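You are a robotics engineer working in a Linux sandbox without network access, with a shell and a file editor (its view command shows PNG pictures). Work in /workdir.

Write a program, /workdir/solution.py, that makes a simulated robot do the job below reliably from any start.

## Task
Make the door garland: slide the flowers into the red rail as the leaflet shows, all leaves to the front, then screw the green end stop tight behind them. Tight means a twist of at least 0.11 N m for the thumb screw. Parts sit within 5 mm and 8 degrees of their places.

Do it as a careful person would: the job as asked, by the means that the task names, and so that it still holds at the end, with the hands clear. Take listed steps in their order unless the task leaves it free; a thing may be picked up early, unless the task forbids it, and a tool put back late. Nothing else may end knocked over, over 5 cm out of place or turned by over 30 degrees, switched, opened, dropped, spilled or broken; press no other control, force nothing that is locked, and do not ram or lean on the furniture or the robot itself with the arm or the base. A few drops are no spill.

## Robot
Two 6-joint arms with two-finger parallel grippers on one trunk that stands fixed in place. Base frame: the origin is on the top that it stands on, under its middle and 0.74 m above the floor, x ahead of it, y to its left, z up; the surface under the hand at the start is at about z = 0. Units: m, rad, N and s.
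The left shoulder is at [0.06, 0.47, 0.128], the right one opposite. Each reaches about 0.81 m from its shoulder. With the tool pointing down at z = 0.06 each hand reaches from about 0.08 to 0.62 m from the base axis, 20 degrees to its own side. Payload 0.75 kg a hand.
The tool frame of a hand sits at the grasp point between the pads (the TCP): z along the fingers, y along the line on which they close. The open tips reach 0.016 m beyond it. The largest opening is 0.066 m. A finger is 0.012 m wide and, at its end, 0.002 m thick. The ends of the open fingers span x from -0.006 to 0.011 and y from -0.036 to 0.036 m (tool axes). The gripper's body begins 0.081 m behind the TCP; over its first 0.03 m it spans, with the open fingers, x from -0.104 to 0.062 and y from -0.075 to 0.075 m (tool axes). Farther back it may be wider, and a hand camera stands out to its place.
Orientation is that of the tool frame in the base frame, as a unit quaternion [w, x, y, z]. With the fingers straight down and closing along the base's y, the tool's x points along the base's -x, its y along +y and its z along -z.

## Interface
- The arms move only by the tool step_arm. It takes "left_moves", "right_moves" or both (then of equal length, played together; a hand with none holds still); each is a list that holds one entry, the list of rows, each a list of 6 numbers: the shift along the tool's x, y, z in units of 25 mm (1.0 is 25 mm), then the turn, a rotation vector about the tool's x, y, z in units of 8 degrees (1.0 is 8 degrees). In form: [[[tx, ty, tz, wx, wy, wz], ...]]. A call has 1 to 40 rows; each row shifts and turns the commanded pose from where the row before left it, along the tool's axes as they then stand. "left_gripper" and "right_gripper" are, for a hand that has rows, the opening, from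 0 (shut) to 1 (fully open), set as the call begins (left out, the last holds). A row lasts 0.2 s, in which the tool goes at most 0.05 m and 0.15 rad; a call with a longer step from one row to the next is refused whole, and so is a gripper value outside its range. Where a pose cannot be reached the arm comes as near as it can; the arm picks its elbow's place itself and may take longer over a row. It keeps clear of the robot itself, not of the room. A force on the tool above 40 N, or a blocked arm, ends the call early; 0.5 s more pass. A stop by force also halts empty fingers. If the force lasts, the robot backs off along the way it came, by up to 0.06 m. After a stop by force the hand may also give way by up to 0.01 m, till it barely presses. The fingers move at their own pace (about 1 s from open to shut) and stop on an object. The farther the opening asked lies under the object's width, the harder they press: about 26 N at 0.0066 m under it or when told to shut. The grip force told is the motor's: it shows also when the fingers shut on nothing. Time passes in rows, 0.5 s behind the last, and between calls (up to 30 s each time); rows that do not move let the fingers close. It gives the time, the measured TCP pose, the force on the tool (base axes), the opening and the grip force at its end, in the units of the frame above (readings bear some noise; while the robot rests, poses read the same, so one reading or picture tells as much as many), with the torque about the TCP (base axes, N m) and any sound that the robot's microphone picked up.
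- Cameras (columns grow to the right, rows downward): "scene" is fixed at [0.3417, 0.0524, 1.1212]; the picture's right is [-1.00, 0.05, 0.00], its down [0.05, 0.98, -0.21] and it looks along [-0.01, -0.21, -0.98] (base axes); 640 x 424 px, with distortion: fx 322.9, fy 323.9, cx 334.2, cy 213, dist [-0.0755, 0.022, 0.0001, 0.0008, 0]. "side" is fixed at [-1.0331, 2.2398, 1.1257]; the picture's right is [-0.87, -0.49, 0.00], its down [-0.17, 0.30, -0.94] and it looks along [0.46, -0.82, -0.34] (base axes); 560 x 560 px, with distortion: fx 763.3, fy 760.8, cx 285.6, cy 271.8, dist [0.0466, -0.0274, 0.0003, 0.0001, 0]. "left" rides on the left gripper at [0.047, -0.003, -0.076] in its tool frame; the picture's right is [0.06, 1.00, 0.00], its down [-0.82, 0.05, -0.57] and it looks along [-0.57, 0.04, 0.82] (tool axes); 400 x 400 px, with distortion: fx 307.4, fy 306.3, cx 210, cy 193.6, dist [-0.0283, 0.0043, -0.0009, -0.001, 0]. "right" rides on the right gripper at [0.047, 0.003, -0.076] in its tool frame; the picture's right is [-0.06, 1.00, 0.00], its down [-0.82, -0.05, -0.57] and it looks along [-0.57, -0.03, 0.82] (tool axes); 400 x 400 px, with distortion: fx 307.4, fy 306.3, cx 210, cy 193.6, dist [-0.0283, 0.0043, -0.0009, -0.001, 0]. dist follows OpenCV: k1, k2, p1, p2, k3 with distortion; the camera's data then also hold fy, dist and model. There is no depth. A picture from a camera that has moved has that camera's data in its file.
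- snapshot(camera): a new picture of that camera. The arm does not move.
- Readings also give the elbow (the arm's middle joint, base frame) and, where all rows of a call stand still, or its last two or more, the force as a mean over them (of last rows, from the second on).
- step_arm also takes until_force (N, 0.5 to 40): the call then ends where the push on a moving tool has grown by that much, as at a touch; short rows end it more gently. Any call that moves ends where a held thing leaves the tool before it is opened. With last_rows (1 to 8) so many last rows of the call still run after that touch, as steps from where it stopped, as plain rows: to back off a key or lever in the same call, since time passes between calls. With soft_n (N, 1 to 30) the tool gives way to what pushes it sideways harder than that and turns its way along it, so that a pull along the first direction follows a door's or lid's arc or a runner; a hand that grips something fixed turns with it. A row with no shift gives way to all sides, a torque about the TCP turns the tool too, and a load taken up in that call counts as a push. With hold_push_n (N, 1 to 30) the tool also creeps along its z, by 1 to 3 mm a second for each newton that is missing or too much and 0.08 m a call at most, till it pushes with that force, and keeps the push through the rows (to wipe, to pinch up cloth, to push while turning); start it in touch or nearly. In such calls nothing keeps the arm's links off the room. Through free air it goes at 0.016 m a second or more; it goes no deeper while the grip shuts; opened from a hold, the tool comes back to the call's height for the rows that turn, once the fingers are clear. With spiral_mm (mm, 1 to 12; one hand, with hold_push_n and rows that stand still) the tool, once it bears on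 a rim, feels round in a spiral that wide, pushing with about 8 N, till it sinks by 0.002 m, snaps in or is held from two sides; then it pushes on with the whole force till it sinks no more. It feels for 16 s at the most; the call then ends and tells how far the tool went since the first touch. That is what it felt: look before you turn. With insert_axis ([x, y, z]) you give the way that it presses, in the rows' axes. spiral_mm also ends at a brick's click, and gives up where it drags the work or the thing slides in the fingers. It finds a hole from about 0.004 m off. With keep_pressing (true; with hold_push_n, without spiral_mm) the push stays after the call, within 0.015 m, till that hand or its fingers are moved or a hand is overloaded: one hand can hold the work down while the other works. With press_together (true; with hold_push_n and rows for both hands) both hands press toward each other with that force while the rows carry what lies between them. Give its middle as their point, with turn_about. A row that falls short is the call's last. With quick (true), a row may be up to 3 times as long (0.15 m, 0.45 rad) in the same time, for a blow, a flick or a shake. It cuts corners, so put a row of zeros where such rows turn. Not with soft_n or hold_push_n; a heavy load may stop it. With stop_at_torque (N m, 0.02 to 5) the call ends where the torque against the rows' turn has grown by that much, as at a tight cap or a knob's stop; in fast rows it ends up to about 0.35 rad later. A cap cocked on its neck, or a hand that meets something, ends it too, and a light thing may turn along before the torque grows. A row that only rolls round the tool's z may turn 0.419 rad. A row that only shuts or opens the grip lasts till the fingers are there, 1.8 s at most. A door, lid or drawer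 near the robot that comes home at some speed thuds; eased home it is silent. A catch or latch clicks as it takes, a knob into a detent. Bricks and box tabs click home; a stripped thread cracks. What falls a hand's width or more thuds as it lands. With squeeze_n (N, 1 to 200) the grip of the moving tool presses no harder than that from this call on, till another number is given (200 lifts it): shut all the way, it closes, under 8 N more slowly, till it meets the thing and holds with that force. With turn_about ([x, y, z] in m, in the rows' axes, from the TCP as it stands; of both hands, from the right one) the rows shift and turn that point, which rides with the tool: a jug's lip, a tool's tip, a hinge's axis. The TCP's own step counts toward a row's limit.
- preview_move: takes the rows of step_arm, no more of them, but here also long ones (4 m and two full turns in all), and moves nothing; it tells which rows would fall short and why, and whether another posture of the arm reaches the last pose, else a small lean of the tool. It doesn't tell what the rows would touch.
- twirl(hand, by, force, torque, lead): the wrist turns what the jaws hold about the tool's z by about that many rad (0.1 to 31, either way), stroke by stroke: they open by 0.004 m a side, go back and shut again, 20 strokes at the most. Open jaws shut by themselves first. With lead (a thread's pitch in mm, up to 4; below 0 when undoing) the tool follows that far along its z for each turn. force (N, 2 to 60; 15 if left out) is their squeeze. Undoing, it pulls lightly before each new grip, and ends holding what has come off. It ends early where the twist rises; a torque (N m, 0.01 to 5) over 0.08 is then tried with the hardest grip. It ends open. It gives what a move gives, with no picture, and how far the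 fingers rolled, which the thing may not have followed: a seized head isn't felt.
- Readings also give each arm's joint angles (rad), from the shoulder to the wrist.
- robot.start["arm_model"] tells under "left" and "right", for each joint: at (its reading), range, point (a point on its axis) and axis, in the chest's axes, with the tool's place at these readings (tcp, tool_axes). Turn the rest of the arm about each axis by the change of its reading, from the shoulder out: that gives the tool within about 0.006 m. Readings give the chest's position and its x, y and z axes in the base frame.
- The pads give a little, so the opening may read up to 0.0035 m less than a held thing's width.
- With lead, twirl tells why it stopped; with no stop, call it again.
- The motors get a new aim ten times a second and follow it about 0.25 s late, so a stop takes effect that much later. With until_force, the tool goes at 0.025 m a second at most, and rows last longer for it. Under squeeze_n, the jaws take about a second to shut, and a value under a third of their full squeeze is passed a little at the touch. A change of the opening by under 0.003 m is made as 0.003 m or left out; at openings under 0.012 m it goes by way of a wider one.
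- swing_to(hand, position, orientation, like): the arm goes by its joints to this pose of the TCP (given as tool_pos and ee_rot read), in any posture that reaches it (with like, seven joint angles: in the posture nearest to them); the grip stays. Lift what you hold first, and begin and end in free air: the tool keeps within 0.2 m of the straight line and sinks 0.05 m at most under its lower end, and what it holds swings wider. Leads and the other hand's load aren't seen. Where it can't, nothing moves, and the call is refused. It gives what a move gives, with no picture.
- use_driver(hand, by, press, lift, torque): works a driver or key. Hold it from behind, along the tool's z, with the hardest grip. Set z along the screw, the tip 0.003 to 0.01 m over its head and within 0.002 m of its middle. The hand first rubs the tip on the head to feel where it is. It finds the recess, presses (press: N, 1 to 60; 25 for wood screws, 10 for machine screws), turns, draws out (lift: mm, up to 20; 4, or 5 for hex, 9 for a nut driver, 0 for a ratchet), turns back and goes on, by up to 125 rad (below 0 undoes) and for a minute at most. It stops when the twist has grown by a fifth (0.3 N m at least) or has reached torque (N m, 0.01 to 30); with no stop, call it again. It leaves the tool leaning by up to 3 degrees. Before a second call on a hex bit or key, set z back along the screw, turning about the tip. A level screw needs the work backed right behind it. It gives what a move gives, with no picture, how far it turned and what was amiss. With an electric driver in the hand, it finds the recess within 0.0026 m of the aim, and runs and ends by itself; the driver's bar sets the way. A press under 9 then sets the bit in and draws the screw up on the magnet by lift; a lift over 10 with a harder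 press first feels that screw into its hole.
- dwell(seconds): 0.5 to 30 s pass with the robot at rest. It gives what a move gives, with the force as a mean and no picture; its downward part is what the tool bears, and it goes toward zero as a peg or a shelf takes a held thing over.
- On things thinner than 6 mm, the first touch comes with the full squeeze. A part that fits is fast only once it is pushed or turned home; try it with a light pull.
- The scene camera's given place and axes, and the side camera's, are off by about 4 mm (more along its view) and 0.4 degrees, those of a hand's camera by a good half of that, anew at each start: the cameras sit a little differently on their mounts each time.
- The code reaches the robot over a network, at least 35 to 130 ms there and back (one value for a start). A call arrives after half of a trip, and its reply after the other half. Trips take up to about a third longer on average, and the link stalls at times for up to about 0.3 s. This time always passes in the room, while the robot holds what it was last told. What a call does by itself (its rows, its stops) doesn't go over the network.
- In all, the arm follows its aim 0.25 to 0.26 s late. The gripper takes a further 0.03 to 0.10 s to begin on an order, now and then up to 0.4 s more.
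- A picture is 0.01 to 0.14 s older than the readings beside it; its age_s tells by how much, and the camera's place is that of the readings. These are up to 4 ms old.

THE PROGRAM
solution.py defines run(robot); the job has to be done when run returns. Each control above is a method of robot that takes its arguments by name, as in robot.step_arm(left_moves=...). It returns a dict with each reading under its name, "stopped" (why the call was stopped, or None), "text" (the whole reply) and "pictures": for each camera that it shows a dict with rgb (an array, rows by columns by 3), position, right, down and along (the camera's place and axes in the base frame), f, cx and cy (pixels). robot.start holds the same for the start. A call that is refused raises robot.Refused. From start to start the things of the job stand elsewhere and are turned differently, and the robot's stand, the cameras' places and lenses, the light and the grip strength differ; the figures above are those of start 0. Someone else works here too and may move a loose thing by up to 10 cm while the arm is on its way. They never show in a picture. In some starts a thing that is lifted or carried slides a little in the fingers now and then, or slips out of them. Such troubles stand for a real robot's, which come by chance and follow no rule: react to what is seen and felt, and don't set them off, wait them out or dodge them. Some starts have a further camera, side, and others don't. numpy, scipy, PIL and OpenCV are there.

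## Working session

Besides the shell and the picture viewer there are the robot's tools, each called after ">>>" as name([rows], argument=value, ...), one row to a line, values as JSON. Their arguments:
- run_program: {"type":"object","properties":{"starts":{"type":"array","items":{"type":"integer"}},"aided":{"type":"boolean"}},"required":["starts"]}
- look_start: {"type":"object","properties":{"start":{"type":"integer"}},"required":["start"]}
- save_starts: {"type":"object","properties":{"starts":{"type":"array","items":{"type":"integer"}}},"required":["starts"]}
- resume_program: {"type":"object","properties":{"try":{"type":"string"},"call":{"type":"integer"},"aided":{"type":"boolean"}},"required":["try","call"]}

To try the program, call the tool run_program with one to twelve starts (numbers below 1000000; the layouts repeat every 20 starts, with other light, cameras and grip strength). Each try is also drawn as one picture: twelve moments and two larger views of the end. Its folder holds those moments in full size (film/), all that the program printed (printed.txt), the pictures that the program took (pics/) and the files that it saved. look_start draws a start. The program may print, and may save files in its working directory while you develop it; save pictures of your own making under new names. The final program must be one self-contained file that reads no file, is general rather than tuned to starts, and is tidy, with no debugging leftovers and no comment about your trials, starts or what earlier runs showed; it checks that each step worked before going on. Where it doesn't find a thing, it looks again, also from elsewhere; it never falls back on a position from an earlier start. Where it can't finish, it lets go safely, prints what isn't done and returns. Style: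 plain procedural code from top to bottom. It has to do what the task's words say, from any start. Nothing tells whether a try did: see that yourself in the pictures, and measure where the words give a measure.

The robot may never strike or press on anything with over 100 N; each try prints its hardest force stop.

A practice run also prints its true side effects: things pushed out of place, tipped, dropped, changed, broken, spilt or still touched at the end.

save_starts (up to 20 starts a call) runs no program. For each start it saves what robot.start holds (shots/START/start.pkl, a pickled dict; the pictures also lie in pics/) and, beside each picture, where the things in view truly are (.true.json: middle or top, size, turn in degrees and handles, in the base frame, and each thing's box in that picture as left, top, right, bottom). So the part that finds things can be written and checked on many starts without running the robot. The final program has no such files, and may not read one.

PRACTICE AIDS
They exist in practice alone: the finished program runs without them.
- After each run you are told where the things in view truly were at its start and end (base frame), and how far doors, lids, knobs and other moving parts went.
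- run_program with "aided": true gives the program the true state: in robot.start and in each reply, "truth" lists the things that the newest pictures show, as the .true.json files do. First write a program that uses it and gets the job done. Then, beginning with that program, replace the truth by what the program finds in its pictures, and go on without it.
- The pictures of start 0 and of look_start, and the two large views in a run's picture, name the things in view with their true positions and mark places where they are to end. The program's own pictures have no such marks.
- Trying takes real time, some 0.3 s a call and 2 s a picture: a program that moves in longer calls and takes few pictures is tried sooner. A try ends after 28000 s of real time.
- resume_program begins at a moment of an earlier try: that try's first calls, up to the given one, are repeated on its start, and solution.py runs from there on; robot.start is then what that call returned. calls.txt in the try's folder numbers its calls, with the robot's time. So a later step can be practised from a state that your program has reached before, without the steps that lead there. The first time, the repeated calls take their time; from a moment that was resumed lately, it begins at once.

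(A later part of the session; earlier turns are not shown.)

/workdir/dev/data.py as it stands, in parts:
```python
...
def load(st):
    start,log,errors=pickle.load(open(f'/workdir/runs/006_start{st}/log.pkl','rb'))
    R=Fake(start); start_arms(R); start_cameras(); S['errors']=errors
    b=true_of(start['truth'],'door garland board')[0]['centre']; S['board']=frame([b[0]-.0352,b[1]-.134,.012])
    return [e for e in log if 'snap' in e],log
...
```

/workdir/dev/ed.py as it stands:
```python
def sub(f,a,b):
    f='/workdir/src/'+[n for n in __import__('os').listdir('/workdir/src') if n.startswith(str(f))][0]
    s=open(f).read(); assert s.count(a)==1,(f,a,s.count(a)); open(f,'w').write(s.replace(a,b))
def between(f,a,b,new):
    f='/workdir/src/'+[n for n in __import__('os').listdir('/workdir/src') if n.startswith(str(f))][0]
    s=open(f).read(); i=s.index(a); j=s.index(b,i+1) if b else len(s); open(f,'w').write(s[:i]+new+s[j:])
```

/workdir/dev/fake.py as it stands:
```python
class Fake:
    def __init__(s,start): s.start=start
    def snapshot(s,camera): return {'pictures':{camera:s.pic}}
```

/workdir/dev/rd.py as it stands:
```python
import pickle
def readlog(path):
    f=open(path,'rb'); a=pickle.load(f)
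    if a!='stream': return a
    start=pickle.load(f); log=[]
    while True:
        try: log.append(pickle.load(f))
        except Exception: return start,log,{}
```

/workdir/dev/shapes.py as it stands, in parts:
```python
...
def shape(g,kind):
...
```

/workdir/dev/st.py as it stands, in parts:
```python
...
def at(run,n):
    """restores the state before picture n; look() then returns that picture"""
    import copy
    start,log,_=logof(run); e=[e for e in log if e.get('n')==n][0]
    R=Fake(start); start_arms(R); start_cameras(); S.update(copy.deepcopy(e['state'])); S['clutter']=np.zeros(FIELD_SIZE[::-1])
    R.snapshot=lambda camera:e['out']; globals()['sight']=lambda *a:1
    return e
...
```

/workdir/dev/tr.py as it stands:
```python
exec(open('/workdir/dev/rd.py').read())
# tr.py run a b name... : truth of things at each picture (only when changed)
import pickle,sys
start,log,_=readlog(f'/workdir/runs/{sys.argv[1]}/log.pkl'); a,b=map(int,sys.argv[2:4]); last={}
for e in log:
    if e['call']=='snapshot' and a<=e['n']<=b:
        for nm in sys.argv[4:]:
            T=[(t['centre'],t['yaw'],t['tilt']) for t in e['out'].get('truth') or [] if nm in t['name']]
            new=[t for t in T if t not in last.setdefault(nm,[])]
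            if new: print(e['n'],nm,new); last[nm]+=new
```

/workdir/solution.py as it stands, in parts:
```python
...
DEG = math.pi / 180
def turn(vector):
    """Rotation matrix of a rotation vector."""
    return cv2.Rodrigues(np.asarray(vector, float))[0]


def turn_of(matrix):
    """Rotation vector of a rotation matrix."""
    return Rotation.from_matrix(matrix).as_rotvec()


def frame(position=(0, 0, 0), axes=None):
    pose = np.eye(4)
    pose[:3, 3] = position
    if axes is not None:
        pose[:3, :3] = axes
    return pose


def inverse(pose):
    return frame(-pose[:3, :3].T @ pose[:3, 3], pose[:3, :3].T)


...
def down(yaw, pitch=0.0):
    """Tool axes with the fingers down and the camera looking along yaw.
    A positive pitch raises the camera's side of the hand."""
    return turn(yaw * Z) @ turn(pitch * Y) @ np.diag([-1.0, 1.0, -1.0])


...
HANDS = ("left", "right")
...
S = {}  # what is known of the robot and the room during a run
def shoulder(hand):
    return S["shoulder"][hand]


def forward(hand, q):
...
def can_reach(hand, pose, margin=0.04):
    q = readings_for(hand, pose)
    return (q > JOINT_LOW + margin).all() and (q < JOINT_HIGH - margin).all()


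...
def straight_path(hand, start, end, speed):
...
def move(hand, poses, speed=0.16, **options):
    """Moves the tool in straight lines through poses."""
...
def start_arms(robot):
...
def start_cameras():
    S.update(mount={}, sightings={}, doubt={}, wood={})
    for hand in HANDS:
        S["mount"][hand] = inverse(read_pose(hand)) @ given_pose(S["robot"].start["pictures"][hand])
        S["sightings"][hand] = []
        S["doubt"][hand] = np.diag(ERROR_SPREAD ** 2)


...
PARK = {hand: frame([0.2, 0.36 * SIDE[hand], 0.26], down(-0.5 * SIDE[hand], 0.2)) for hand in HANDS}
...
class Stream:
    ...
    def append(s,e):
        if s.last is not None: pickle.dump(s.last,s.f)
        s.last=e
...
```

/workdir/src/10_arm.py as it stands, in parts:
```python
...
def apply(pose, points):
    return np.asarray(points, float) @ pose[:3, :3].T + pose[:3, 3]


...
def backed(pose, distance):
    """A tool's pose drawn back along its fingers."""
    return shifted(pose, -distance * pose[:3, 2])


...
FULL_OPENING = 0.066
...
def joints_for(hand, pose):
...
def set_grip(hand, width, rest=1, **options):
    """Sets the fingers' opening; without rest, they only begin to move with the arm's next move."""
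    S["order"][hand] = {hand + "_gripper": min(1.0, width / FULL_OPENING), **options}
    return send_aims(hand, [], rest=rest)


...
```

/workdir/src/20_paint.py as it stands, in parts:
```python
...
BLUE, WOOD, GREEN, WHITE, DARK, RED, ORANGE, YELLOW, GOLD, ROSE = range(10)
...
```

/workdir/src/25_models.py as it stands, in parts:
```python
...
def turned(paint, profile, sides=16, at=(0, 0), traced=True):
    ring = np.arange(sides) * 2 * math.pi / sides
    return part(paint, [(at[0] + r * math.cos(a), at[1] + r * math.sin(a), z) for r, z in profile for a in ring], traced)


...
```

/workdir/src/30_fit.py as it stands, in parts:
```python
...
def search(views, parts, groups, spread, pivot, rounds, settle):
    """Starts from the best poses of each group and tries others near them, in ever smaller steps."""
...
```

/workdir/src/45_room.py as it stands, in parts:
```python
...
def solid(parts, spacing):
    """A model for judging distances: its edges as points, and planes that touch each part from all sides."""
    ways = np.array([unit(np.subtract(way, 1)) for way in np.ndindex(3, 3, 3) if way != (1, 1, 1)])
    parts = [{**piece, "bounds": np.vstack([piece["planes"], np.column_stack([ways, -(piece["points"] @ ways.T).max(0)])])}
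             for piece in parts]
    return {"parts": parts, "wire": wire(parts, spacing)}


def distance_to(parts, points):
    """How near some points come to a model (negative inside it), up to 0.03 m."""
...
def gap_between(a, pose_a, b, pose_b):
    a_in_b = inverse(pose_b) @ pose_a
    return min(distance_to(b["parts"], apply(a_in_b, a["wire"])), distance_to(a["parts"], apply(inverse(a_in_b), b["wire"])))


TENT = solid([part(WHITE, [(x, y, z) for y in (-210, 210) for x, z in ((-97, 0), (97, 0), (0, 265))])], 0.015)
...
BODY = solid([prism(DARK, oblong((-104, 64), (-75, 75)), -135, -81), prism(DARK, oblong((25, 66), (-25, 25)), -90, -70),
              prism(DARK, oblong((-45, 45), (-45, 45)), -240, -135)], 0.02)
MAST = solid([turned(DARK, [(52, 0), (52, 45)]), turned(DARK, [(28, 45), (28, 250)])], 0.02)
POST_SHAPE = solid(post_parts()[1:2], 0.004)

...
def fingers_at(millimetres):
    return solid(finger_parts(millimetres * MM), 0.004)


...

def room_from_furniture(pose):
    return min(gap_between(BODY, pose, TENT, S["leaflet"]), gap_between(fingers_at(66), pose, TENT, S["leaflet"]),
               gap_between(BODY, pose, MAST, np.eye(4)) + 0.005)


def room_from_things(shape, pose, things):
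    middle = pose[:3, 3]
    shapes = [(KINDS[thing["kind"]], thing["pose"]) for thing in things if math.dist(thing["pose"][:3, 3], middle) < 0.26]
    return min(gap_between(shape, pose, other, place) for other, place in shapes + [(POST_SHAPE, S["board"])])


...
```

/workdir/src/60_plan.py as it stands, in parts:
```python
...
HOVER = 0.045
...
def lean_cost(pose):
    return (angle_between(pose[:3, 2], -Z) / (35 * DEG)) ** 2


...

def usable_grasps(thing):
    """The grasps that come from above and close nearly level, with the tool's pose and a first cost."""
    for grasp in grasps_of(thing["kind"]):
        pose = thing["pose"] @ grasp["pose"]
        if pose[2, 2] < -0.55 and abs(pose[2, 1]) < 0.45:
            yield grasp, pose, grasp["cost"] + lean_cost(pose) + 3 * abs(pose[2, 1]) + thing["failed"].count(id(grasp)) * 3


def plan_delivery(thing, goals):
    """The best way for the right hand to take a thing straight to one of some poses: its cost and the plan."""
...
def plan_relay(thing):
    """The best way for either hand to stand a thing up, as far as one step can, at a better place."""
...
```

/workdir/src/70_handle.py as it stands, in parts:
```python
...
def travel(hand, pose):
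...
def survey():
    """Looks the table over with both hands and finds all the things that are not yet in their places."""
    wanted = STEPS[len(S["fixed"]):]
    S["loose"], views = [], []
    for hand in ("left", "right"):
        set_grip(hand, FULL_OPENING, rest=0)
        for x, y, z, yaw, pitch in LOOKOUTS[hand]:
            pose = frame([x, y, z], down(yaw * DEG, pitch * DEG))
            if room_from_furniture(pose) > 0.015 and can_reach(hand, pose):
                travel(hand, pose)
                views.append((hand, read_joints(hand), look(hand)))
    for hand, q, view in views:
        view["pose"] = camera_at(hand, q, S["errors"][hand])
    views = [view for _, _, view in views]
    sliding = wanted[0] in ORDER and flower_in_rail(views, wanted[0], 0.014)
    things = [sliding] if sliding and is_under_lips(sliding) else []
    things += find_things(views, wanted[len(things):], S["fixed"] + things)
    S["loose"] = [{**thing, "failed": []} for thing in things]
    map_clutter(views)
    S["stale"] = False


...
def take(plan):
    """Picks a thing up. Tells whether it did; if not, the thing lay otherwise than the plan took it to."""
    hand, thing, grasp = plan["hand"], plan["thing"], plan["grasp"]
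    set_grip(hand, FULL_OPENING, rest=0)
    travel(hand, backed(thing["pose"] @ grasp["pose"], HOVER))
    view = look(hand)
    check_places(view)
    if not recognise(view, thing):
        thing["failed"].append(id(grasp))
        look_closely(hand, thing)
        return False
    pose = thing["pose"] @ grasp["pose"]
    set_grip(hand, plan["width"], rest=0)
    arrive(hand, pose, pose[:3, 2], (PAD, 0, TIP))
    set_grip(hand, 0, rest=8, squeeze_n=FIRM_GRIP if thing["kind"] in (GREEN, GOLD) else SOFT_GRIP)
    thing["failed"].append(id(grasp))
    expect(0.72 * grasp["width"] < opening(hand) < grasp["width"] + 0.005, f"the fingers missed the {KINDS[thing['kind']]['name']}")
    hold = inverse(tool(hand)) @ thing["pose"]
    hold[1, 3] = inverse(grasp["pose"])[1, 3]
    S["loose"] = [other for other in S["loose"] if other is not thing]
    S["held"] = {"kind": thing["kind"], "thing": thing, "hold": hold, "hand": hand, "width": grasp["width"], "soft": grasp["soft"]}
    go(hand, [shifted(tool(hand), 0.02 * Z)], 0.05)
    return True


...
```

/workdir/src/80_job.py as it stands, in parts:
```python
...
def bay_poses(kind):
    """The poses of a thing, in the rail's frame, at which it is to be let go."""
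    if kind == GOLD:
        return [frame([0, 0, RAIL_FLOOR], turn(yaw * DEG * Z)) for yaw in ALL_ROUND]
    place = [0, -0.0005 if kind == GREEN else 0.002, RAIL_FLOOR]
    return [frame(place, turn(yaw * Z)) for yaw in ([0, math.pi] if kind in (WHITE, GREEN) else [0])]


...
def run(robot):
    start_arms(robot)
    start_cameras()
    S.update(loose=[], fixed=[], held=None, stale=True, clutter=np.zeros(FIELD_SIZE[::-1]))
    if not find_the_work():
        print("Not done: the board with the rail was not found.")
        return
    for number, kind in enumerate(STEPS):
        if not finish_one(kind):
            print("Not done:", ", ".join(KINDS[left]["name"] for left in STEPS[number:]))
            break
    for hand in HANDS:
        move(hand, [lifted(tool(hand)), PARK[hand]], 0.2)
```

```bash
cd /workdir && cat > dev/t_prev.py <<'E'
import pickle
def run(robot):
    start_arms(robot); start_cameras(); rng=np.random.default_rng(1); out=[]
    for hand in HANDS: move(hand,[PARK[hand]],.22)
    hand='right'; move(hand,[frame([.36,-.4,.15],down(0))],.22)
    while len(out)<450:
        az=rng.uniform(-.5,1.5); z=rng.choice([.02,.035,.06,.1,.15]); lean=rng.uniform(0,1)**.8*55*DEG; la=rng.uniform(0,6.28)
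        axes=turn(lean*np.array([math.cos(la),math.sin(la),0]))@down(rng.uniform(-3.14,3.14))
        d=np.array([math.cos(az),math.sin(az),0]); base=shoulder(hand)*[1,1,0]+z*Z
        P=[frame(base+r*d,axes) for r in np.arange(.36,.06,-.01)]
        P=P[:next((i for i,p in enumerate(P) if not can_reach(hand,p,-.05)),len(P))]
        if len(P)<8: continue
        a=forward(hand,S['aim'][hand]); path=straight_path(hand,a,P[0],.1); path=[path[int(i)] for i in np.linspace(0,len(path)-1,9)][:-1]
        if not all(can_reach(hand,p,0) for p in path): continue
        rows=[]
        for p in path+P:
            s=inverse(a)@p; rows.append([*(s[:3,3]/.025),*(turn_of(s[:3,:3])/(8*DEG))]); a=p
        try: t=robot.preview_move(right_moves=[rows])['text']
        except robot.Refused as e: t='REFUSED '+str(e)
        out.append((path+P,t))
    pickle.dump((robot.start,out),open('prev.pkl','wb'))
    for _,t in out[:3]: print(t[:400])
E
cat src/*.py dev/t_prev.py > solution.py
```

```text
(no output)
```

>>> run_program(starts=[2])

```text
start 2: the program ran to its end; ended at 28 s after 453 calls; force stops 0; side effects: none; picture: runs/015_start2/film.png
truly, at the start (base frame, m): marigold slider middle [0.414, -0.278, 0.029], turned 129.0 degrees; jasmine slider middle [0.428, 0.286, 0.028], turned 37.0 degrees; marigold slider middle [0.436, 0.002, 0.029], turned 25.0 degrees; jasmine slider middle [0.271, -0.382, 0.014], turned 139.0 degrees; rose slider middle [0.575, 0.252, 0.017], turned 104.0 degrees; jasmine slider middle [0.39, 0.118, 0.028], turned 173.0 degrees; marigold slider middle [0.252, -0.133, 0.029], turned -165.0 degrees; jasmine slider middle [0.365, 0.242, 0.028], turned -9.0 degrees; marigold slider middle [0.414, -0.163, 0.029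], turned 35.0 degrees; end stop middle [0.263, -0.298, 0.02], turned -82.0 degrees; thumb screw middle [0.318, -0.28, 0.025], turned 164.0 degrees; garland rail middle [0.324, 0.012, 0.019], turned -90.0 degrees; door garland board middle [0.353, -0.028, 0.017], turned -90.0 degrees; door garland leaflet middle [0.611, -0.053, 0.133], turned -90.0 degrees; silk kerchief middle [0.362, 0.459, 0.026], its own corners [[0.254, 0.44, 0.064], [0.275, 0.555, 0.0], [0.502, 0.421, 0.001], [0.413, 0.335, 0.036]], 27% lying open
truly, at the end (base frame, m): marigold slider middle [0.414, -0.278, 0.029], turned 129.0 degrees; jasmine slider middle [0.428, 0.286, 0.028], turned 37.0 degrees; marigold slider middle [0.436, 0.002, 0.029], turned 25.0 degrees; jasmine slider middle [0.271, -0.382, 0.014], turned 139.0 degrees; rose slider middle [0.575, 0.252, 0.017], turned 104.0 degrees; jasmine slider middle [0.39, 0.118, 0.028], turned 173.0 degrees; marigold slider middle [0.252, -0.133, 0.029], turned -165.0 degrees; jasmine slider middle [0.365, 0.242, 0.028], turned -9.0 degrees; marigold slider middle [0.414, -0.163, 0.029], turned 35.0 degrees; end stop middle [0.263, -0.298, 0.02], turned -82.0 degrees; thumb screw middle [0.318, -0.28, 0.025], turned 164.0 degrees; silk kerchief middle [0.362, 0.459, 0.026], its own corners [[0.254, 0.44, 0.064], [0.275, 0.555, 0.0], [0.502, 0.421, 0.001], [0.413, 0.335, 0.036]], 27% lying open; door garland board middle [0.353, -0.028, 0.017], turned -90.0 degrees; red tape gun middle [0.361, 0.663, 0.029], turned 2.0 degrees; door garland leaflet middle [0.611, -0.053, 0.133], turned -90.0 degrees; garland rail middle [0.324, 0.012, 0.019], turned -90.0 degrees
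right hand would fall short: row 30, 31, 32, 33, 34, 35, 36, 37, 38 (row 30: the arm would meet the robot's body; short by 0.005 m and 0.0 rad; no clear posture reaches the last pose from here)
every row is in reach
right hand would fall short: row 38 (row 38: the arm would meet the robot's body; short by 0.005 m and 0.0 rad; no clear posture reaches the last pose from here; it does with the tool turned by [0.209, 0.035, -0.14] rad about the base axes)
```

```bash
cd /workdir && cat > dev/c1.py <<'E'
exec(open('/workdir/dev/st.py').read())
import re,collections
start,out=pickle.load(open('/workdir/runs/015_start2/prev.pkl','rb')); start_arms(Fake(start)); sh=shoulder('right'); print(sh)
why=collections.Counter(); bad=[]; good=[]
for P,t in out:
    m=re.search(r'\(row (\d+): ([^;)]*)',t)
    why[m.group(2) if m else t[:30]]+=1
    if m and int(m.group(1))>9 and 'body' in m.group(2): k=int(m.group(1))-1; bad.append(P[k]); good.append(P[k-1])
    elif not m: good.append(P[-1])
print(why,len(bad),len(good))
pickle.dump((sh,bad,good),open('/tmp/c1.pkl','wb'))
def feats(p):
    q=joints_for('right',p); b=apply(p,BODY['wire'])-sh*[1,1,0]; r=np.hypot(b[:,0],b[:,1]); low=b[:,2]<.17
    w=p[:3,3]-.2*p[:3,2]-sh
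    return [q[2],q[4],np.hypot(*(p[:3,3]-sh)[:2]),r[low].min() if low.any() else 1,np.hypot(w[0],w[1]),w[2]]
for n,L in(('bad',bad),('good',good)):
    F=np.array([feats(p) for p in L]); print(n); print(np.percentile(F,[0,5,25,50,75,95,100],axis=0))
E
python dev/c1.py
```

```text
[ 0.06  -0.47   0.128]
Counter({"the arm would meet the robot's body": 393, 'every row is in reach': 55, "the arm can't take that pose from this posture": 2}) 389 444
bad
[[2.311 0.276 0.07  0.004 0.016 0.007]
 [2.393 0.573 0.09  0.023 0.079 0.028]
 [2.545 0.947 0.12  0.057 0.136 0.068]
 [2.63  1.186 0.15  0.08  0.168 0.094]
 [2.729 1.404 0.17  0.11  0.209 0.133]
 [2.87  1.759 0.23  0.154 0.267 0.176]
 [2.98  1.912 0.28  1.    0.296 0.22 ]]
good
[[1.961 0.274 0.07  0.004 0.021 0.007]
 [2.358 0.588 0.07  0.028 0.074 0.029]
 [2.506 0.953 0.127 0.069 0.137 0.072]
 [2.584 1.229 0.15  0.095 0.173 0.102]
 [2.691 1.498 0.18  0.132 0.215 0.157]
 [2.842 1.793 0.24  1.    0.274 0.213]
 [2.963 1.905 0.29  1.    0.372 0.222]]
```

```bash
cd /workdir && cat > dev/c2.py <<'E'
exec(open('/workdir/dev/st.py').read())
from scipy.optimize import least_squares
start,out=pickle.load(open('/workdir/runs/015_start2/prev.pkl','rb')); start_arms(Fake(start))
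sh,bad,good=pickle.load(open('/tmp/c1.pkl','rb')); B=np.array(bad); Gd=np.array(good)
def col(P,pts,c,h):
    p=np.einsum('nij,kj->nki',P[:,:3,:3],pts)+P[:,None,:3,3]-[sh[0]+c[0],sh[1]+c[1],0]
    return np.sqrt(p[...,0]**2+p[...,1]**2+np.maximum(0,p[...,2]-h)**2)
def f(x,P,k):
    s=x[3:].reshape(k,4); return (col(P,s[:,:3],x[:2],x[2])-s[:,3]).min(1)
for k,init in((2,[[0,0,-.05,.12],[0,0,-.13,.14]]),(4,[[0,0,-.02,.08],[0,.04,-.1,.12],[0,-.04,-.1,.12],[-.05,0,-.1,.12]]),(6,[[0,0,-.02,.08],[0,.04,-.1,.12],[0,-.04,-.1,.12],[-.05,0,-.1,.12],[.03,0,-.1,.12],[0,0,-.2,.12]])):
    x0=np.r_[0,0,.12,np.ravel(init)]
    r=least_squares(lambda x:np.r_[np.maximum(0,f(x,B,k)+.002),np.minimum(0,f(x,Gd,k)-.002),.01*(x-x0)],x0)
    print(k,r.x[:3],r.x[3:].reshape(k,4)); print(np.percentile(f(r.x,B,k),[50,90,99,100]),np.percentile(f(r.x,Gd,k),[0,1,10,50]))
E
python dev/c2.py
```

```text
2 [ 0.008 -0.002  0.039] [[ 0.    -0.001 -0.031  0.154]
 [-0.014  0.001 -0.106  0.187]]
[-0.002  0.011  0.021  0.027] [-0.028 -0.022 -0.012  0.005]
4 [ 0.007 -0.003  0.042] [[ 0.002  0.002  0.003  0.122]
 [ 0.002  0.034 -0.04   0.145]
 [ 0.001 -0.035 -0.037  0.143]
 [-0.019  0.002 -0.12   0.184]]
[-0.004  0.009  0.02   0.024] [-0.02  -0.017 -0.007  0.004]
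6 [ 0.006 -0.004  0.043] [[ 0.002  0.001  0.001  0.124]
 [ 0.001  0.034 -0.055  0.154]
 [ 0.001 -0.035 -0.041  0.145]
 [-0.042 -0.002 -0.129  0.169]
 [ 0.047 -0.012 -0.101  0.122]
 [ 0.     0.    -0.2    0.12 ]]
[-0.005  0.009  0.017  0.024] [-0.02  -0.015 -0.007  0.003]
```

```bash
cd /workdir && cat >> dev/c2.py <<'E'
print('box')
def f2(x,P,k):
    s=x[6:].reshape(k,4)
    p=np.einsum('nij,kj->nki',P[:,:3,:3],s[:,:3])+P[:,None,:3,3]-sh*[1,1,0]
    box=np.linalg.norm(np.maximum(0,np.stack([p[...,0]-x[0],abs(p[...,1])-x[1],p[...,2]-x[2]],-1)),axis=-1)
    cyl=np.hypot(np.maximum(0,np.hypot(p[...,0],p[...,1])-x[3]),np.maximum(0,p[...,2]-x[4]))
    return (np.minimum(box,cyl)-s[:,3]).min(1)
for k,init in((2,[[0,0,-.03,.05],[0,0,-.11,.08]]),(3,[[0,0,-.02,.04],[0,0,-.11,.08],[-.05,0,-.1,.05]]),(6,[[0,0.03,0,.02],[0,-.03,0,.02],[0,.04,-.1,.05],[0,-.04,-.1,.05],[-.07,0,-.1,.05],[0,0,-.2,.05]])):
  for b in([.08,.08,.04,.06,.14,0],[.1,.1,.02,.08,.08,0]):
    x0=np.r_[b,np.ravel(init)]
    r=least_squares(lambda x:np.r_[np.maximum(0,f2(x,B,k)+.002),np.minimum(0,f2(x,Gd,k)-.002),.01*(x-x0)],x0)
    print(k,r.x[:5],r.x[6:].reshape(k,4).round(3).tolist()); print(np.percentile(f2(r.x,B,k),[50,90,99,100]),np.percentile(f2(r.x,Gd,k),[0,1,10,50]))
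E
python dev/c2.py | sed -n '/box/,$p'
```

```text
box
2 [0.034 0.018 0.044 0.016 0.067] [[0.0, 0.0, -0.03, 0.125], [-0.014, 0.002, -0.105, 0.158]]
[-0.002  0.011  0.02   0.027] [-0.031 -0.023 -0.011  0.004]
2 [ 0.113  0.071 -0.086  0.01   0.049] [[0.001, -0.0, -0.034, 0.147], [-0.016, 0.001, -0.112, 0.177]]
[-0.003  0.012  0.02   0.028] [-0.024 -0.021 -0.012  0.004]
3 [0.031 0.014 0.042 0.014 0.064] [[0.001, -0.001, -0.029, 0.127], [-0.012, 0.003, -0.1, 0.16], [-0.232, -0.044, -0.165, 0.014]]
[-0.002  0.01   0.017  0.025] [-0.031 -0.024 -0.011  0.004]
3 [ 0.066  0.049 -0.074  0.006  0.044] [[0.001, -0.002, -0.032, 0.151], [-0.008, 0.002, -0.094, 0.177], [-0.091, -0.002, -0.131, 0.13]]
[-0.002  0.011  0.018  0.021] [-0.025 -0.022 -0.011  0.005]
6 [0.029 0.017 0.044 0.001 0.074] [[0.003, 0.023, -0.016, 0.111], [-0.002, -0.035, -0.023, 0.109], [-0.004, 0.024, -0.078, 0.141], [-0.001, -0.03, -0.08, 0.133], [-0.081, -0.002, -0.121, 0.115], [0.0, 0.0, -0.2, 0.05]]
[-0.004  0.007  0.014  0.021] [-0.016 -0.013 -0.007  0.005]
6 [0.013 0.012 0.037 0.015 0.048] [[0.0, 0.029, -0.02, 0.124], [0.002, -0.03, -0.02, 0.123], [-0.003, 0.034, -0.08, 0.143], [-0.005, -0.023, -0.086, 0.152], [-0.092, -0.001, -0.132, 0.121], [0.0, 0.0, -0.2, 0.05]]
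[-0.003  0.007  0.016  0.021] [-0.019 -0.018 -0.007  0.006]
```

```bash
cd /workdir && python - <<'E'
import cv2
a=cv2.imread('start0/pics/000_side.png'); b=cv2.imread('start0/pics/000_scene.png')
a=cv2.resize(a[130:400,130:470],None,fx=1.6,fy=1.6); b=cv2.resize(b[0:250,330:640],None,fx=1.728,fy=1.728)
import numpy as np
cv2.imwrite('v/m.png',np.hstack([a,b[:a.shape[0]]]))
E
```

```text
(no output)
```

View /workdir/v/m.png

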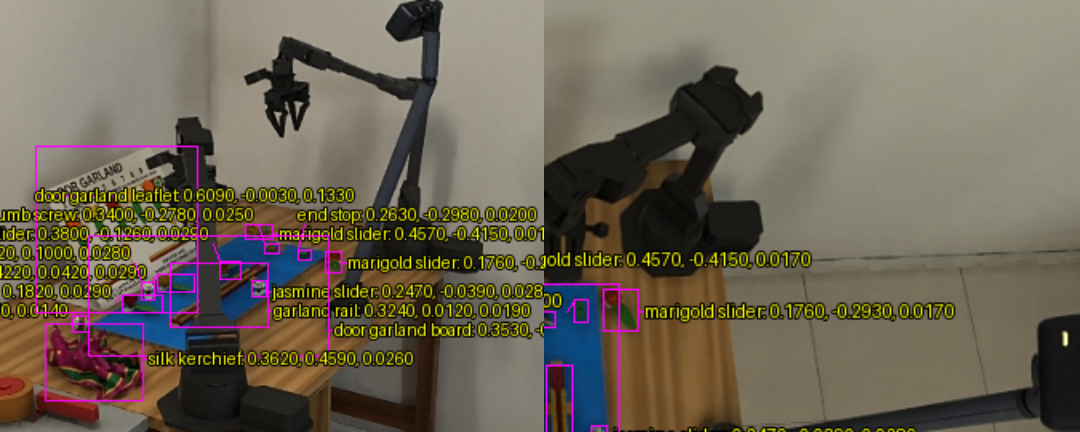

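```bash
cd /workdir && cat > dev/c3.py <<'E'
exec(open('/workdir/dev/st.py').read())
from scipy.optimize import least_squares
start,out=pickle.load(open('/workdir/runs/015_start2/prev.pkl','rb')); start_arms(Fake(start))
sh,bad,good=pickle.load(open('/tmp/c1.pkl','rb')); B=np.array(bad); Gd=np.array(good)
C=np.array([forward('right',np.array(q)) for q in([-0.439,-0.5,2.848,0.964,0.901,1.192],[-0.738,-0.308,2.927,1.178,1.078,-2.528],[0.658,-0.389,2.663,0.041,0.865,0.809])])
def base(p,x):
    r=np.hypot(p[...,0],p[...,1]); z=p[...,2]
    return np.minimum(np.hypot(np.maximum(0,r-x[0]),np.maximum(0,z-x[1]))+np.minimum(0,np.maximum(r-x[0],z-x[1])),np.hypot(np.maximum(0,r-x[2]),np.maximum(0,z-x[3]))+np.minimum(0,np.maximum(r-x[2],z-x[3])))
def W(P,pts): return np.einsum('nij,kj->nki',P[:,:3,:3],pts)+P[:,None,:3,3]-sh*[1,1,0]
def rep(f): print('  bad',np.percentile(f(B),[50,90,99,100]),'good',np.percentile(f(Gd),[0,1,10,50]),'cases',f(C))
pts=np.vstack([BODY['wire'],fingers_at(66)['wire'][::4]]); WB,WG=W(B,pts),W(Gd,pts)
r=least_squares(lambda x:np.r_[np.maximum(0,base(WB,x).min(1)+.002),np.minimum(0,base(WG,x).min(1)-.002)],[.11,.07,.07,.15]); print(r.x); rep(lambda P:base(W(P,pts),r.x).min(1))
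def f(x,P):
    s=x[4:].reshape(-1,4); s=np.vstack([s,s*[1,-1,1,1]]); return (base(W(P,s[:,:3]),x)-s[:,3]).min(1)
x0=np.r_[.1,.07,.06,.15,np.ravel([[0,.035,.01,.01],[0,.05,-.05,.02],[0,.05,-.09,.03],[-.09,0.01,-.1,.02],[.04,0.01,-.1,.02],[0,0,-.17,.04]])]
r=least_squares(lambda x:np.r_[np.maximum(0,f(x,B)+.002),np.minimum(0,f(x,Gd)-.002),.03*(x-x0)],x0); print(r.x[:4],r.x[4:].reshape(-1,4)); rep(lambda P:f(r.x,P))
E
python dev/c3.py
```

```text
[0.111 0.076 0.053 0.139]
  bad [-0.001  0.009  0.021  0.028] good [-0.039 -0.029 -0.011  0.007] cases [-0.022 -0.025  0.004]
[0.127 0.103 0.066 0.161] [[ 0.002  0.026 -0.007  0.002]
 [ 0.002  0.037 -0.041  0.01 ]
 [-0.003  0.034 -0.091  0.023]
 [-0.066  0.    -0.114  0.023]
 [ 0.018  0.    -0.106  0.02 ]
 [ 0.005  0.002 -0.173  0.029]]
  bad [-0.003  0.005  0.011  0.022] good [-0.02  -0.01  -0.004  0.004] cases [-0.024 -0.018  0.006]
```

```bash
cd /workdir && python - <<'E'
exec(open('dev/ed.py').read())
sub(45,'''POST_SHAPE =''','''PLINTH = solid([turned(DARK, [(111, 0), (111, 76)]), turned(DARK, [(55, 76), (55, 140)])], 0.05)
POST_SHAPE =''')
between(45,'def room_from_furniture','def room_from_things','''def room_from_furniture(pose):
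    """The open hand's distance from the leaflet, the camera's mast and the arms' own plinths."""
    points = apply(pose, np.vstack([BODY["wire"], fingers_at(66)["wire"]]))
    return min(gap_between(BODY, pose, TENT, S["leaflet"]), gap_between(fingers_at(66), pose, TENT, S["leaflet"]),
               gap_between(BODY, pose, MAST, np.eye(4)) + 0.005,
               *(distance_to(PLINTH["parts"], points - shoulder(hand) * [1, 1, 0]) for hand in HANDS))


''')
sub(60,'''            yield grasp, pose, grasp["cost"] + lean_cost(pose) + 3 * abs(pose[2, 1]) + thing["failed"].count(id(grasp)) * 3
''','''            yield grasp, pose, grasp["cost"] + lean_cost(pose) + 3 * abs(pose[2, 1]) + 3 * times_tried(pose)
''')
sub(60,'''def usable_grasps(thing):''','''def times_tried(pose):
    """How often the hand has gone for a grasp much like this one, so that what fails is not done over and over."""
    return sum(math.dist(other[:3, 3], pose[:3, 3]) < 0.02 and np.sum(other[:3, :3] * pose[:3, :3]) > 2.8 for other in S["tried"])


def usable_grasps(thing):''')
sub(70,'''    S["loose"] = [{**thing, "failed": []} for thing in things]
''','''    S["loose"] = things
''')
sub(70,'''    set_grip(hand, FULL_OPENING, rest=0)
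    travel(hand, backed(thing["pose"] @ grasp["pose"], HOVER))''','''    S["tried"].append(thing["pose"] @ grasp["pose"])
    set_grip(hand, FULL_OPENING, rest=0)
    travel(hand, backed(thing["pose"] @ grasp["pose"], HOVER))''')
sub(70,'''        thing["failed"].append(id(grasp))
        look''','''        look''')
sub(70,'''    thing["failed"].append(id(grasp))
''','')
sub(80,"S.update(loose=[], fixed=[],","S.update(loose=[], fixed=[], tried=[],")
E
sed -i "s/S\['clutter'\]=np.zeros(FIELD_SIZE\[::-1\])/S['clutter']=np.zeros(FIELD_SIZE[::-1]); S['tried']=[]/" dev/st.py
cat > dev/p4.py <<'E'
exec(open('/workdir/dev/st.py').read())
import time
for run,n,p in(('014_start2',473,[.265,-.366,.012]),('014_start3',31,[.197,-.347,0])):
    at(run,n); thing=min(S['loose'],key=lambda t:np.linalg.norm(t['pose'][:3,3]-p))
    for k in range(3):
        t=time.time(); c,plan=plan_delivery(thing,[S['board']@g for g in bay_poses(thing['kind'])]); plan=plan or plan_relay(thing)
        if not plan: print('none'); break
        g=thing['pose']@plan['grasp']['pose']; S['tried'].append(g)
        print(round(c,1),plan['goal'][:3,3],plan['grasp']['pitch']/DEG,g[:3,2],room_from_furniture(g),room_from_furniture(backed(g,HOVER)),room_from_furniture(plan['goal']@plan['grasp']['pose']),round(time.time()-t,1))
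E
python dev/p4.py; python dev/lv.py 014_start1 text 507 570 | cut -c1-150; python dev/lv.py 014_start1 range 507 570
```

```text
6 [ 0.33  -0.384  0.004] -75.0 [ 0.016  0.095 -0.995] 0.019650406586520355 0.019055646504224394 0.03 0.5
6 [ 0.317 -0.382  0.005] 70.0 [ 0.072  0.161 -0.984] 0.02097081494286185 0.03 0.03 0.3
6 [ 0.33  -0.384  0.004] -75.0 [ 0.016  0.095 -0.995] 0.019650406586520355 0.019055646504224394 0.03 0.4
0.2 [ 0.324 -0.146  0.018] 10.0 [-0.172  0.022 -0.985] 0.02327543736414095 0.03 0.03 0.1
0.7 [ 0.324 -0.146  0.018] -14.999999999999998 [-0.257  0.033 -0.966] 0.01963849057113387 0.03 0.03 0.1
1.3 [ 0.324 -0.146  0.018] 0.0 [ 0.  0. -1.] 0.02617308637557153 0.03 0.03 0.1
507 snap scene
   # board {'far': 0.0005, 'found': 0.8703}
   # take {'hand': 'right', 'kind': 6, 'at': [0.355, -0.399, 0.03], 'tilt': 136, 'b': 85, 'w': 0.031, 'to': [0.312, -0.396, 0.015]}
508 step r 13 gripper=1.0 [0.3636, -0.4522, 0.0444] 0.0656 0.1 [2.0, -1.5, 4.8]  
509 snap right
510 step r 31 gripper=1.0 [0.3179, -0.4197, 0.0895] 0.0656 0.1 [12.6, 1.5, 0.3]  
511 snap right
512 step r 18 [0.3569, -0.4353, 0.0991] 0.0656 0.2 [-12.3, -1.7, -3.6]  
513 snap right
514 step r 27 [0.3492, -0.3961, 0.1004] 0.0656 0.1 [-8.8, -3.9, -1.5]  
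515 snap right
516 snap scene
   # board {'far': 0.0004, 'found': 1.0}
   # take {'hand': 'right', 'kind': 6, 'at': [0.355, -0.399, 0.031], 'tilt': 136, 'b': 85, 'w': 0.031, 'to': [0.348, -0.375, 0.023]}
517 step r 40 gripper=1.0 [0.3767, -0.4478, 0.0848] 0.0656 0.1 [-15.1, 3.6, 0.8]  
518 step r 2 [0.3778, -0.448, 0.0399] 0.0656 0.1 [4.5, -0.5, 5.4]  
519 snap right
520 step r 32 gripper=1.0 [0.3174, -0.4192, 0.0944] 0.0656 0.1 [12.9, 2.8, 2.2]  
521 snap right
522 step r 18 [0.3568, -0.4344, 0.1011] 0.0656 0.2 [-11.9, -1.8, -3.0]  
523 snap right
524 step r 27 [0.3507, -0.3947, 0.0997] 0.0656 0.1 [-6.9, -3.6, -0.7]  
525 snap right
526 snap scene
   # board {'far': 0.0004, 'found': 0.9946}
   # take {'hand': 'right', 'kind': 6, 'at': [0.355, -0.399, 0.031], 'tilt': 136, 'b': 90, 'w': 0.031, 'to': [0.311, -0.395, 0.016]}
527 step r 40 gripper=1.0 [0.3621, -0.451, 0.0466] 0.0656 0.1 [4.1, -0.9, 6.0]  
528 snap right
529 step r 30 gripper=1.0 [0.3173, -0.419, 0.092] 0.0656 0.2 [12.7, 0.4, 1.0]  
530 snap right
531 step r 18 [0.3577, -0.4354, 0.1004] 0.0656 0.0 [-11.3, -1.2, -2.9]  
532 snap right
533 step r 27 [0.3489, -0.3943, 0.0991] 0.0656 0.1 [-9.8, -4.1, -4.6]  
534 snap right
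535 snap scene
   # board {'far': 0.0004, 'found': 0.9946}
   # take {'hand': 'right', 'kind': 6, 'at': [0.355, -0.399, 0.031], 'tilt': 136, 'b': -100, 'w': 0.031, 'to': [0.326, -0.396, 0.025]}
536 step r 10 gripper=1.0 [0.3792, -0.445, 0.0492] 0.0656 0.0 [3.8, -0.4, 5.5]  
537 snap right
538 step r 3 gripper=0.773 [0.361, -0.4289, 0.0268] 0.0496 0.1 [5.6, -2.2, 3.9]  
539 step r 2 [0.3631, -0.4275, 0.0254] 0.0496 0.0 [3.8, 0.0, 5.0]  
   # settle {'calls': 1, 'miss': [-0.6, 0.1, -1.3, -0.4, 0.6, -0.1]}
540 step r 3 [0.3583, -0.4228, 0.0169] 0.0496 0.1 [4.3, -1.5, 5.1]  
541 step r 2 [0.3563, -0.4225, 0.0149] 0.0496 0.1 [1.7, -1.5, 3.9]  
542 step r 2 [0.3572, -0.4219, 0.0142] 0.0496 0.0 [2.1, -2.4, 4.9]  
543 step r 2 [0.3567, -0.4212, 0.0131] 0.0496 0.0 [-1.9, -0.3, 4.2]  
544 step r 2 [0.3571, -0.4213, 0.0128] 0.0496 0.0 [9.7, -0.3, -4.7]  
545 step r 2 [0.3574, -0.4208, 0.013] 0.0496 0.0 [7.0, -1.6, -6.1]  
   # settle {'calls': 5, 'miss': [0.4, -1.0, 1.5, -0.4, -0.2, 0.2]}
546 step r 8 gripper=0.0 ueeze_n=3 [0.3582, -0.4211, 0.0141] 0.0277 1.4 [5.3, 0.7, 0.1]  
547 step r 3 [0.3607, -0.4209, 0.0351] 0.0277 1.3 [-3.3, -0.4, -9.7]  
548 step r 24 [0.3329, -0.3836, 0.0756] 0.0277 1.9 [0.5, 3.4, 6.4]  
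549 snap right
   # load {'q': 0.7269, 'change': [0.7, 0.2, -0.1, 0.7, 0.1, -0.6]}
550 step r 2 [0.3371, -0.3892, 0.0657] 0.0277 1.5 [-0.4, 3.5, 6.9]  
551 step r 2 [0.3354, -0.3903, 0.0626] 0.0277 1.2 [0.9, 2.3, 6.1]  
552 step r 2 [0.335, -0.3874, 0.0622] 0.0277 2.2 [2.9, 0.8, 5.1]  
553 step r 2 [0.3352, -0.3891, 0.0626] 0.0277 1.7 [2.2, 3.3, 3.8]  
   # settle {'calls': 3, 'miss': [0.4, 0.6, -0.3, -0.1, -0.3, 0.1]}
554 step r 2 [0.3349, -0.3892, 0.0519] 0.0277 1.1 [2.0, 2.2, 7.1]  
555 step r 2 [0.3345, -0.3889, 0.0506] 0.0277 2.0 [1.1, 3.2, 5.8]  
556 step r 2 [0.3349, -0.3891, 0.0488] 0.0277 1.6 [0.2, 2.0, 6.5]  
557 step r 2 [0.3349, -0.388, 0.0481] 0.0277 2.2 [-0.2, -1.0, 5.2]  
558 step r 2 [0.3347, -0.3872, 0.048] 0.0277 1.7 [7.3, 7.7, -5.8]  
559 step r 2 [0.3344, -0.3884, 0.0493] 0.0277 1.8 [8.2, 8.0, -6.5]  
   # settle {'calls': 5, 'miss': [0.8, 0.7, 0.5, 0.2, -0.0, -0.4]}
560 step r 4 gripper=0.773 [0.3346, -0.3882, 0.0499] 0.0507 0.1 [8.4, 8.7, -7.3]  
561 step r 4 [0.318, -0.3796, 0.0675] 0.0507 0.2 [-1.9, -3.5, -10.1]  
562 step r 3 gripper=1.0 [0.3056, -0.37, 0.0792] 0.0656 0.0 [2.6, -2.2, -11.9]  
563 snap right
564 step r 18 gripper=1.0 [0.2987, -0.4163, 0.1152] 0.0656 0.2 [-10.1, -2.2, -5.9]  
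565 snap right
566 step r 18 [0.3361, -0.4282, 0.124] 0.0656 0.1 [-12.3, -1.4, -5.6]  
567 snap right
568 step r 27 [0.3266, -0.3906, 0.1202] 0.0656 0.0 [1.0, -1.2, 5.1]  
569 snap right
570 snap scene
   # board {'far': 0.0004, 'found': 1.0}
   # take {'hand': 'right', 'kind': 6, 'at': [0.316, -0.393, 0.0], 'tilt': 0, 'b': 0, 'w': 0.031, 'to': [0.321, -0.159, 0.018]}
[509, 511, 513, 515, 519, 521, 523, 525, 528, 530, 532, 534, 537, 549, 563, 565, 567, 569]
```

View /workdir/v/m.png

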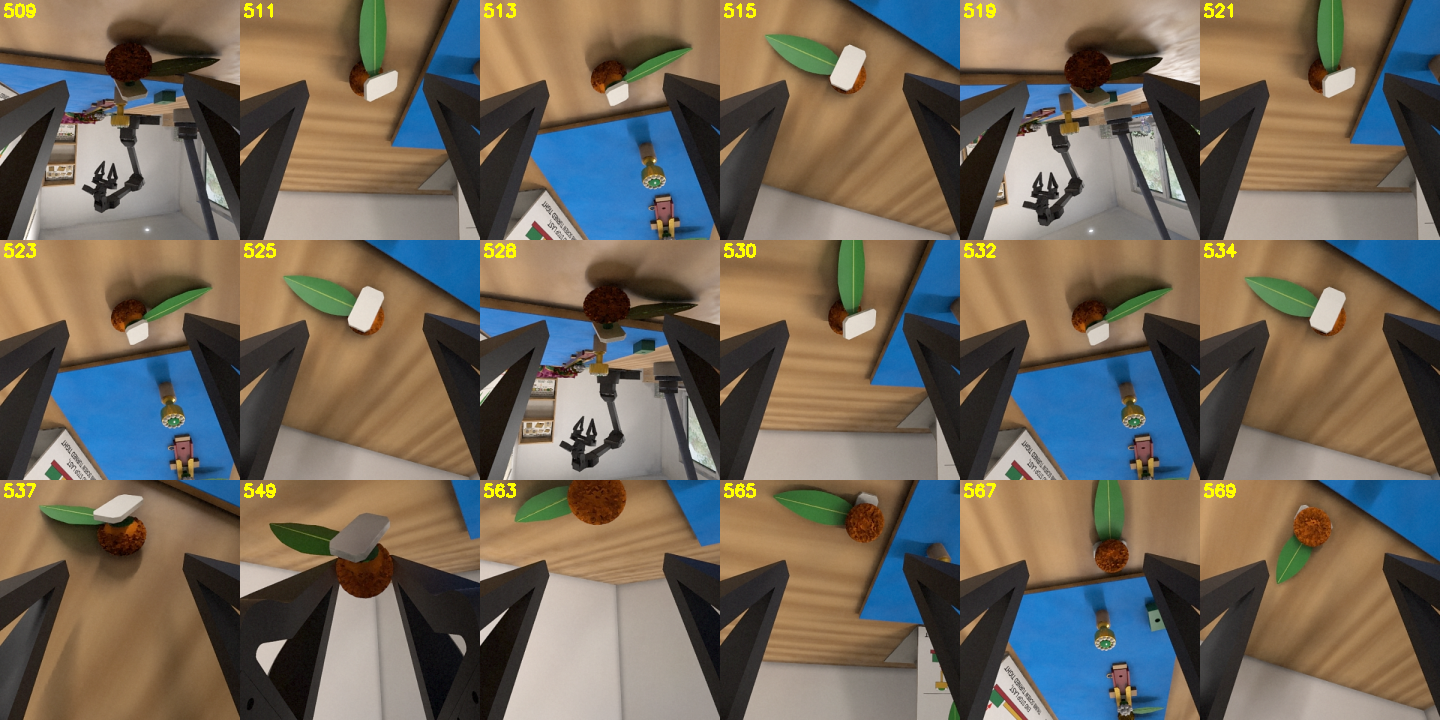

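```bash
cd /workdir && python dev/lv.py 014_start4 text 622 668 | cut -c1-130; python dev/tr.py 014_start4 600 740 screw stop rail; python dev/lv.py 014_start4 range 620 725
```

```text
622 step r 3 [0.3186, -0.1618, 0.0956] 0.0242 19.0 [-10.0, -13.1, -0.6]  
   # settle {'calls': 0, 'miss': [-0.7, 0.3, -2.0, -0.0, 0.1, 0.1]}
623 snap right
   # load {'q': 0.8521, 'change': [0.0, -0.0, -0.2, 0.1, 0.1, -0.1]}
624 snap right
625 step r 3 [0.3188, -0.1633, 0.0888] 0.0242 18.9 [1.8, 2.6, 5.7]  
626 step r 2 [0.3187, -0.1634, 0.0863] 0.0242 19.1 [-5.2, -8.6, 0.9]  
627 step r 2 [0.318, -0.1627, 0.0854] 0.0242 19.1 [-0.7, 0.9, 3.1]  
628 step r 2 [0.3195, -0.1633, 0.0856] 0.0242 19.5 [1.8, 5.2, 4.4]  
629 step r 2 [0.319, -0.163, 0.0855] 0.0242 19.1 [-1.4, -1.5, 2.2]  
630 step r 2 [0.3182, -0.1626, 0.0854] 0.0242 19.2 [-3.2, -3.6, 1.9]  
631 step r 2 [0.3187, -0.1629, 0.0855] 0.0242 19.2 [2.6, 4.4, 4.1]  
   # settle {'calls': 6, 'miss': [-0.0, -0.1, 1.0, -0.3, -0.3, 0.2]}
632 step r 2 [0.3191, -0.1623, 0.0799] 0.0242 18.9 [0.0, -2.2, 3.6]  
633 snap right
   # touch {'depth': 0.0047, 'off': [0.0006, 0.0007, -0.0047]}
634 step r 2 [0.3185, -0.1629, 0.0751] 0.0242 19.4 [-0.9, -2.0, 2.8]  
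635 step r 2 [0.3174, -0.1621, 0.0746] 0.0242 19.3 [0.0, 0.0, 4.3]  
636 step r 2 [0.3174, -0.1621, 0.0746] 0.0242 19.5 [-0.3, 1.3, 3.8]  
637 step r 2 [0.3174, -0.1621, 0.0746] 0.0242 19.1 [1.2, 0.6, 3.4]  
638 step r 2 [0.3184, -0.1609, 0.0735] 0.0242 19.0 [3.7, 4.5, 4.6]  
   # settle {'calls': 4, 'miss': [-0.3, -0.7, 0.0, -0.1, -0.2, 0.1]}
639 step r 2 [0.318, -0.1611, 0.0718] 0.0242 19.1 [2.5, 3.2, 5.2]  
640 step r 4 gripper=0.673 [0.3185, -0.161, 0.0713] 0.0442 0.1 [2.2, 4.3, 5.1]  
641 step r 4 [0.3187, -0.1487, 0.0942] 0.0442 0.0 [-9.4, -15.7, -2.2]  
642 step r 3 gripper=1.0 [0.3161, -0.1364, 0.1096] 0.0659 0.0 [-10.5, -18.6, -2.3]  
643 snap right
644 step r 34 gripper=1.0 [0.2922, -0.1956, 0.1314] 0.0659 0.1 [9.1, 10.9, 1.9]  
645 snap right
646 step r 18 [0.3283, -0.1805, 0.1397] 0.0659 0.0 [-10.5, -11.1, -4.7]  
647 snap right
648 step r 27 [0.2986, -0.1563, 0.1391] 0.0659 0.0 [0.6, -0.7, 4.2]  
649 snap right
650 snap scene
   # board {'far': 0.0006, 'found': 0.9279}
   # take {'hand': 'right', 'kind': 8, 'at': [0.321, -0.16, 0.02], 'tilt': 18, 'b': -30, 'w': 0.0244, 'to': [0.321, -0.154, 0.018]
651 step r 15 gripper=1.0 [0.3216, -0.1727, 0.1152] 0.0659 0.0 [-8.2, -12.2, -1.9]  
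652 snap right
653 step r 3 gripper=0.673 [0.3221, -0.1798, 0.0834] 0.0448 0.1 [1.3, 3.3, 4.9]  
   # settle {'calls': 0, 'miss': [-0.4, -0.3, -3.1, -0.2, 0.0, 0.2]}
654 step r 3 [0.3217, -0.1817, 0.0721] 0.0448 0.0 [0.8, 2.9, 6.3]  
655 step r 2 [0.322, -0.1827, 0.0678] 0.0448 0.1 [-1.9, -1.1, 4.6]  
   # settle {'calls': 1, 'miss': [0.1, 0.1, 0.9, 0.4, -0.2, 0.0]}
656 step r 8 gripper=0.0 ueeze_n=20 [0.3224, -0.1833, 0.0671] 0.0238 17.1 [-4.6, -5.1, 2.4]  
657 step r 4 [0.3227, -0.1833, 0.0869] 0.0238 17.5 [-0.8, -0.4, -9.3]  
658 step r 12 [0.3177, -0.162, 0.1069] 0.0238 17.4 [2.4, 2.8, 4.9]  
659 snap right
   # load {'q': 0.8535, 'change': [-0.7, 0.1, 1.5, 0.0, 1.1, -0.1]}
660 step r 3 [0.32, -0.1614, 0.096] 0.0238 16.9 [-11.4, -14.9, -1.9]  
   # settle {'calls': 0, 'miss': [-0.1, 0.6, -2.8, -0.0, -0.0, 0.2]}
661 snap right
   # load {'q': 0.7692, 'change': [-0.2, 0.1, 0.7, 0.8, 0.4, -0.9]}
662 snap right
663 step r 3 [0.3202, -0.1614, 0.0884] 0.0238 16.8 [1.5, 2.1, 4.3]  
664 step r 2 [0.3196, -0.161, 0.0878] 0.0238 17.3 [2.1, 3.0, 3.8]  
   # settle {'calls': 1, 'miss': [0.0, -0.2, -1.1, 0.1, -0.1, 0.0]}
665 step r 3 [0.3192, -0.1608, 0.0841] 0.0238 17.3 [5.8, 7.8, 13.9]  
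666 snap right
   # touch {'depth': 0.0006, 'off': [-0.0001, 0.0004, -0.0006]}
667 step r 3 [0.3192, -0.161, 0.0957] 0.0238 17.2 [-1.2, -0.8, -8.6]  
668 snap right
   # load {'q': 0.8005, 'change': [-0.1, 0.0, 0.3, 0.1, 0.1, -0.1]}
600 screw [([0.333, -0.308, 0.04], 90.0, 0)]
600 stop [([0.318, -0.163, 0.039], -90.0, 1)]
600 rail [([0.324, 0.013, 0.019], -90.0, 0)]
607 stop [([0.318, -0.163, 0.026], -90.0, 0)]
621 screw [([0.315, -0.16, 0.08], 90.0, 0)]
623 screw [([0.318, -0.16, 0.069], 89.0, 1)]
633 screw [([0.319, -0.161, 0.053], 89.0, 1)]
633 stop [([0.318, -0.161, 0.026], -90.0, 0)]
643 screw [([0.32, -0.174, 0.042], 50.0, 18)]
643 stop [([0.319, -0.17, 0.028], -94.0, 11)]
643 rail [([0.325, 0.013, 0.019], -90.0, 0)]
659 screw [([0.317, -0.161, 0.08], 24.0, 0)]
659 stop [([0.318, -0.169, 0.026], -92.0, 0)]
661 screw [([0.319, -0.161, 0.069], 23.0, 1)]
666 screw [([0.319, -0.16, 0.058], 23.0, 2)]
666 stop [([0.318, -0.169, 0.025], -92.0, 0)]
677 screw [([0.319, -0.161, 0.058], 23.0, 1)]
679 screw [([0.32, -0.16, 0.07], 23.0, 1)]
688 screw [([0.319, -0.162, 0.058], 23.0, 2)]
690 screw [([0.32, -0.162, 0.068], 23.0, 2)]
699 screw [([0.319, -0.165, 0.058], 23.0, 2)]
701 screw [([0.319, -0.165, 0.07], 23.0, 2)]
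707 screw [([0.319, -0.165, 0.058], 23.0, 1)]
707 stop [([0.319, -0.169, 0.025], -92.0, 0)]
709 screw [([0.319, -0.165, 0.066], 23.0, 1)]
709 stop [([0.319, -0.169, 0.026], -92.0, 0)]
718 screw [([0.318, -0.168, 0.052], 23.0, 1)]
728 screw [([0.319, -0.161, 0.042], 32.0, 0)]
728 stop [([0.319, -0.162, 0.026], -90.0, 0)]
[621, 623, 624, 633, 643, 645, 647, 649, 652, 659, 661, 662, 666, 668, 677, 679, 688, 690, 699, 701, 707, 709, 718]
```

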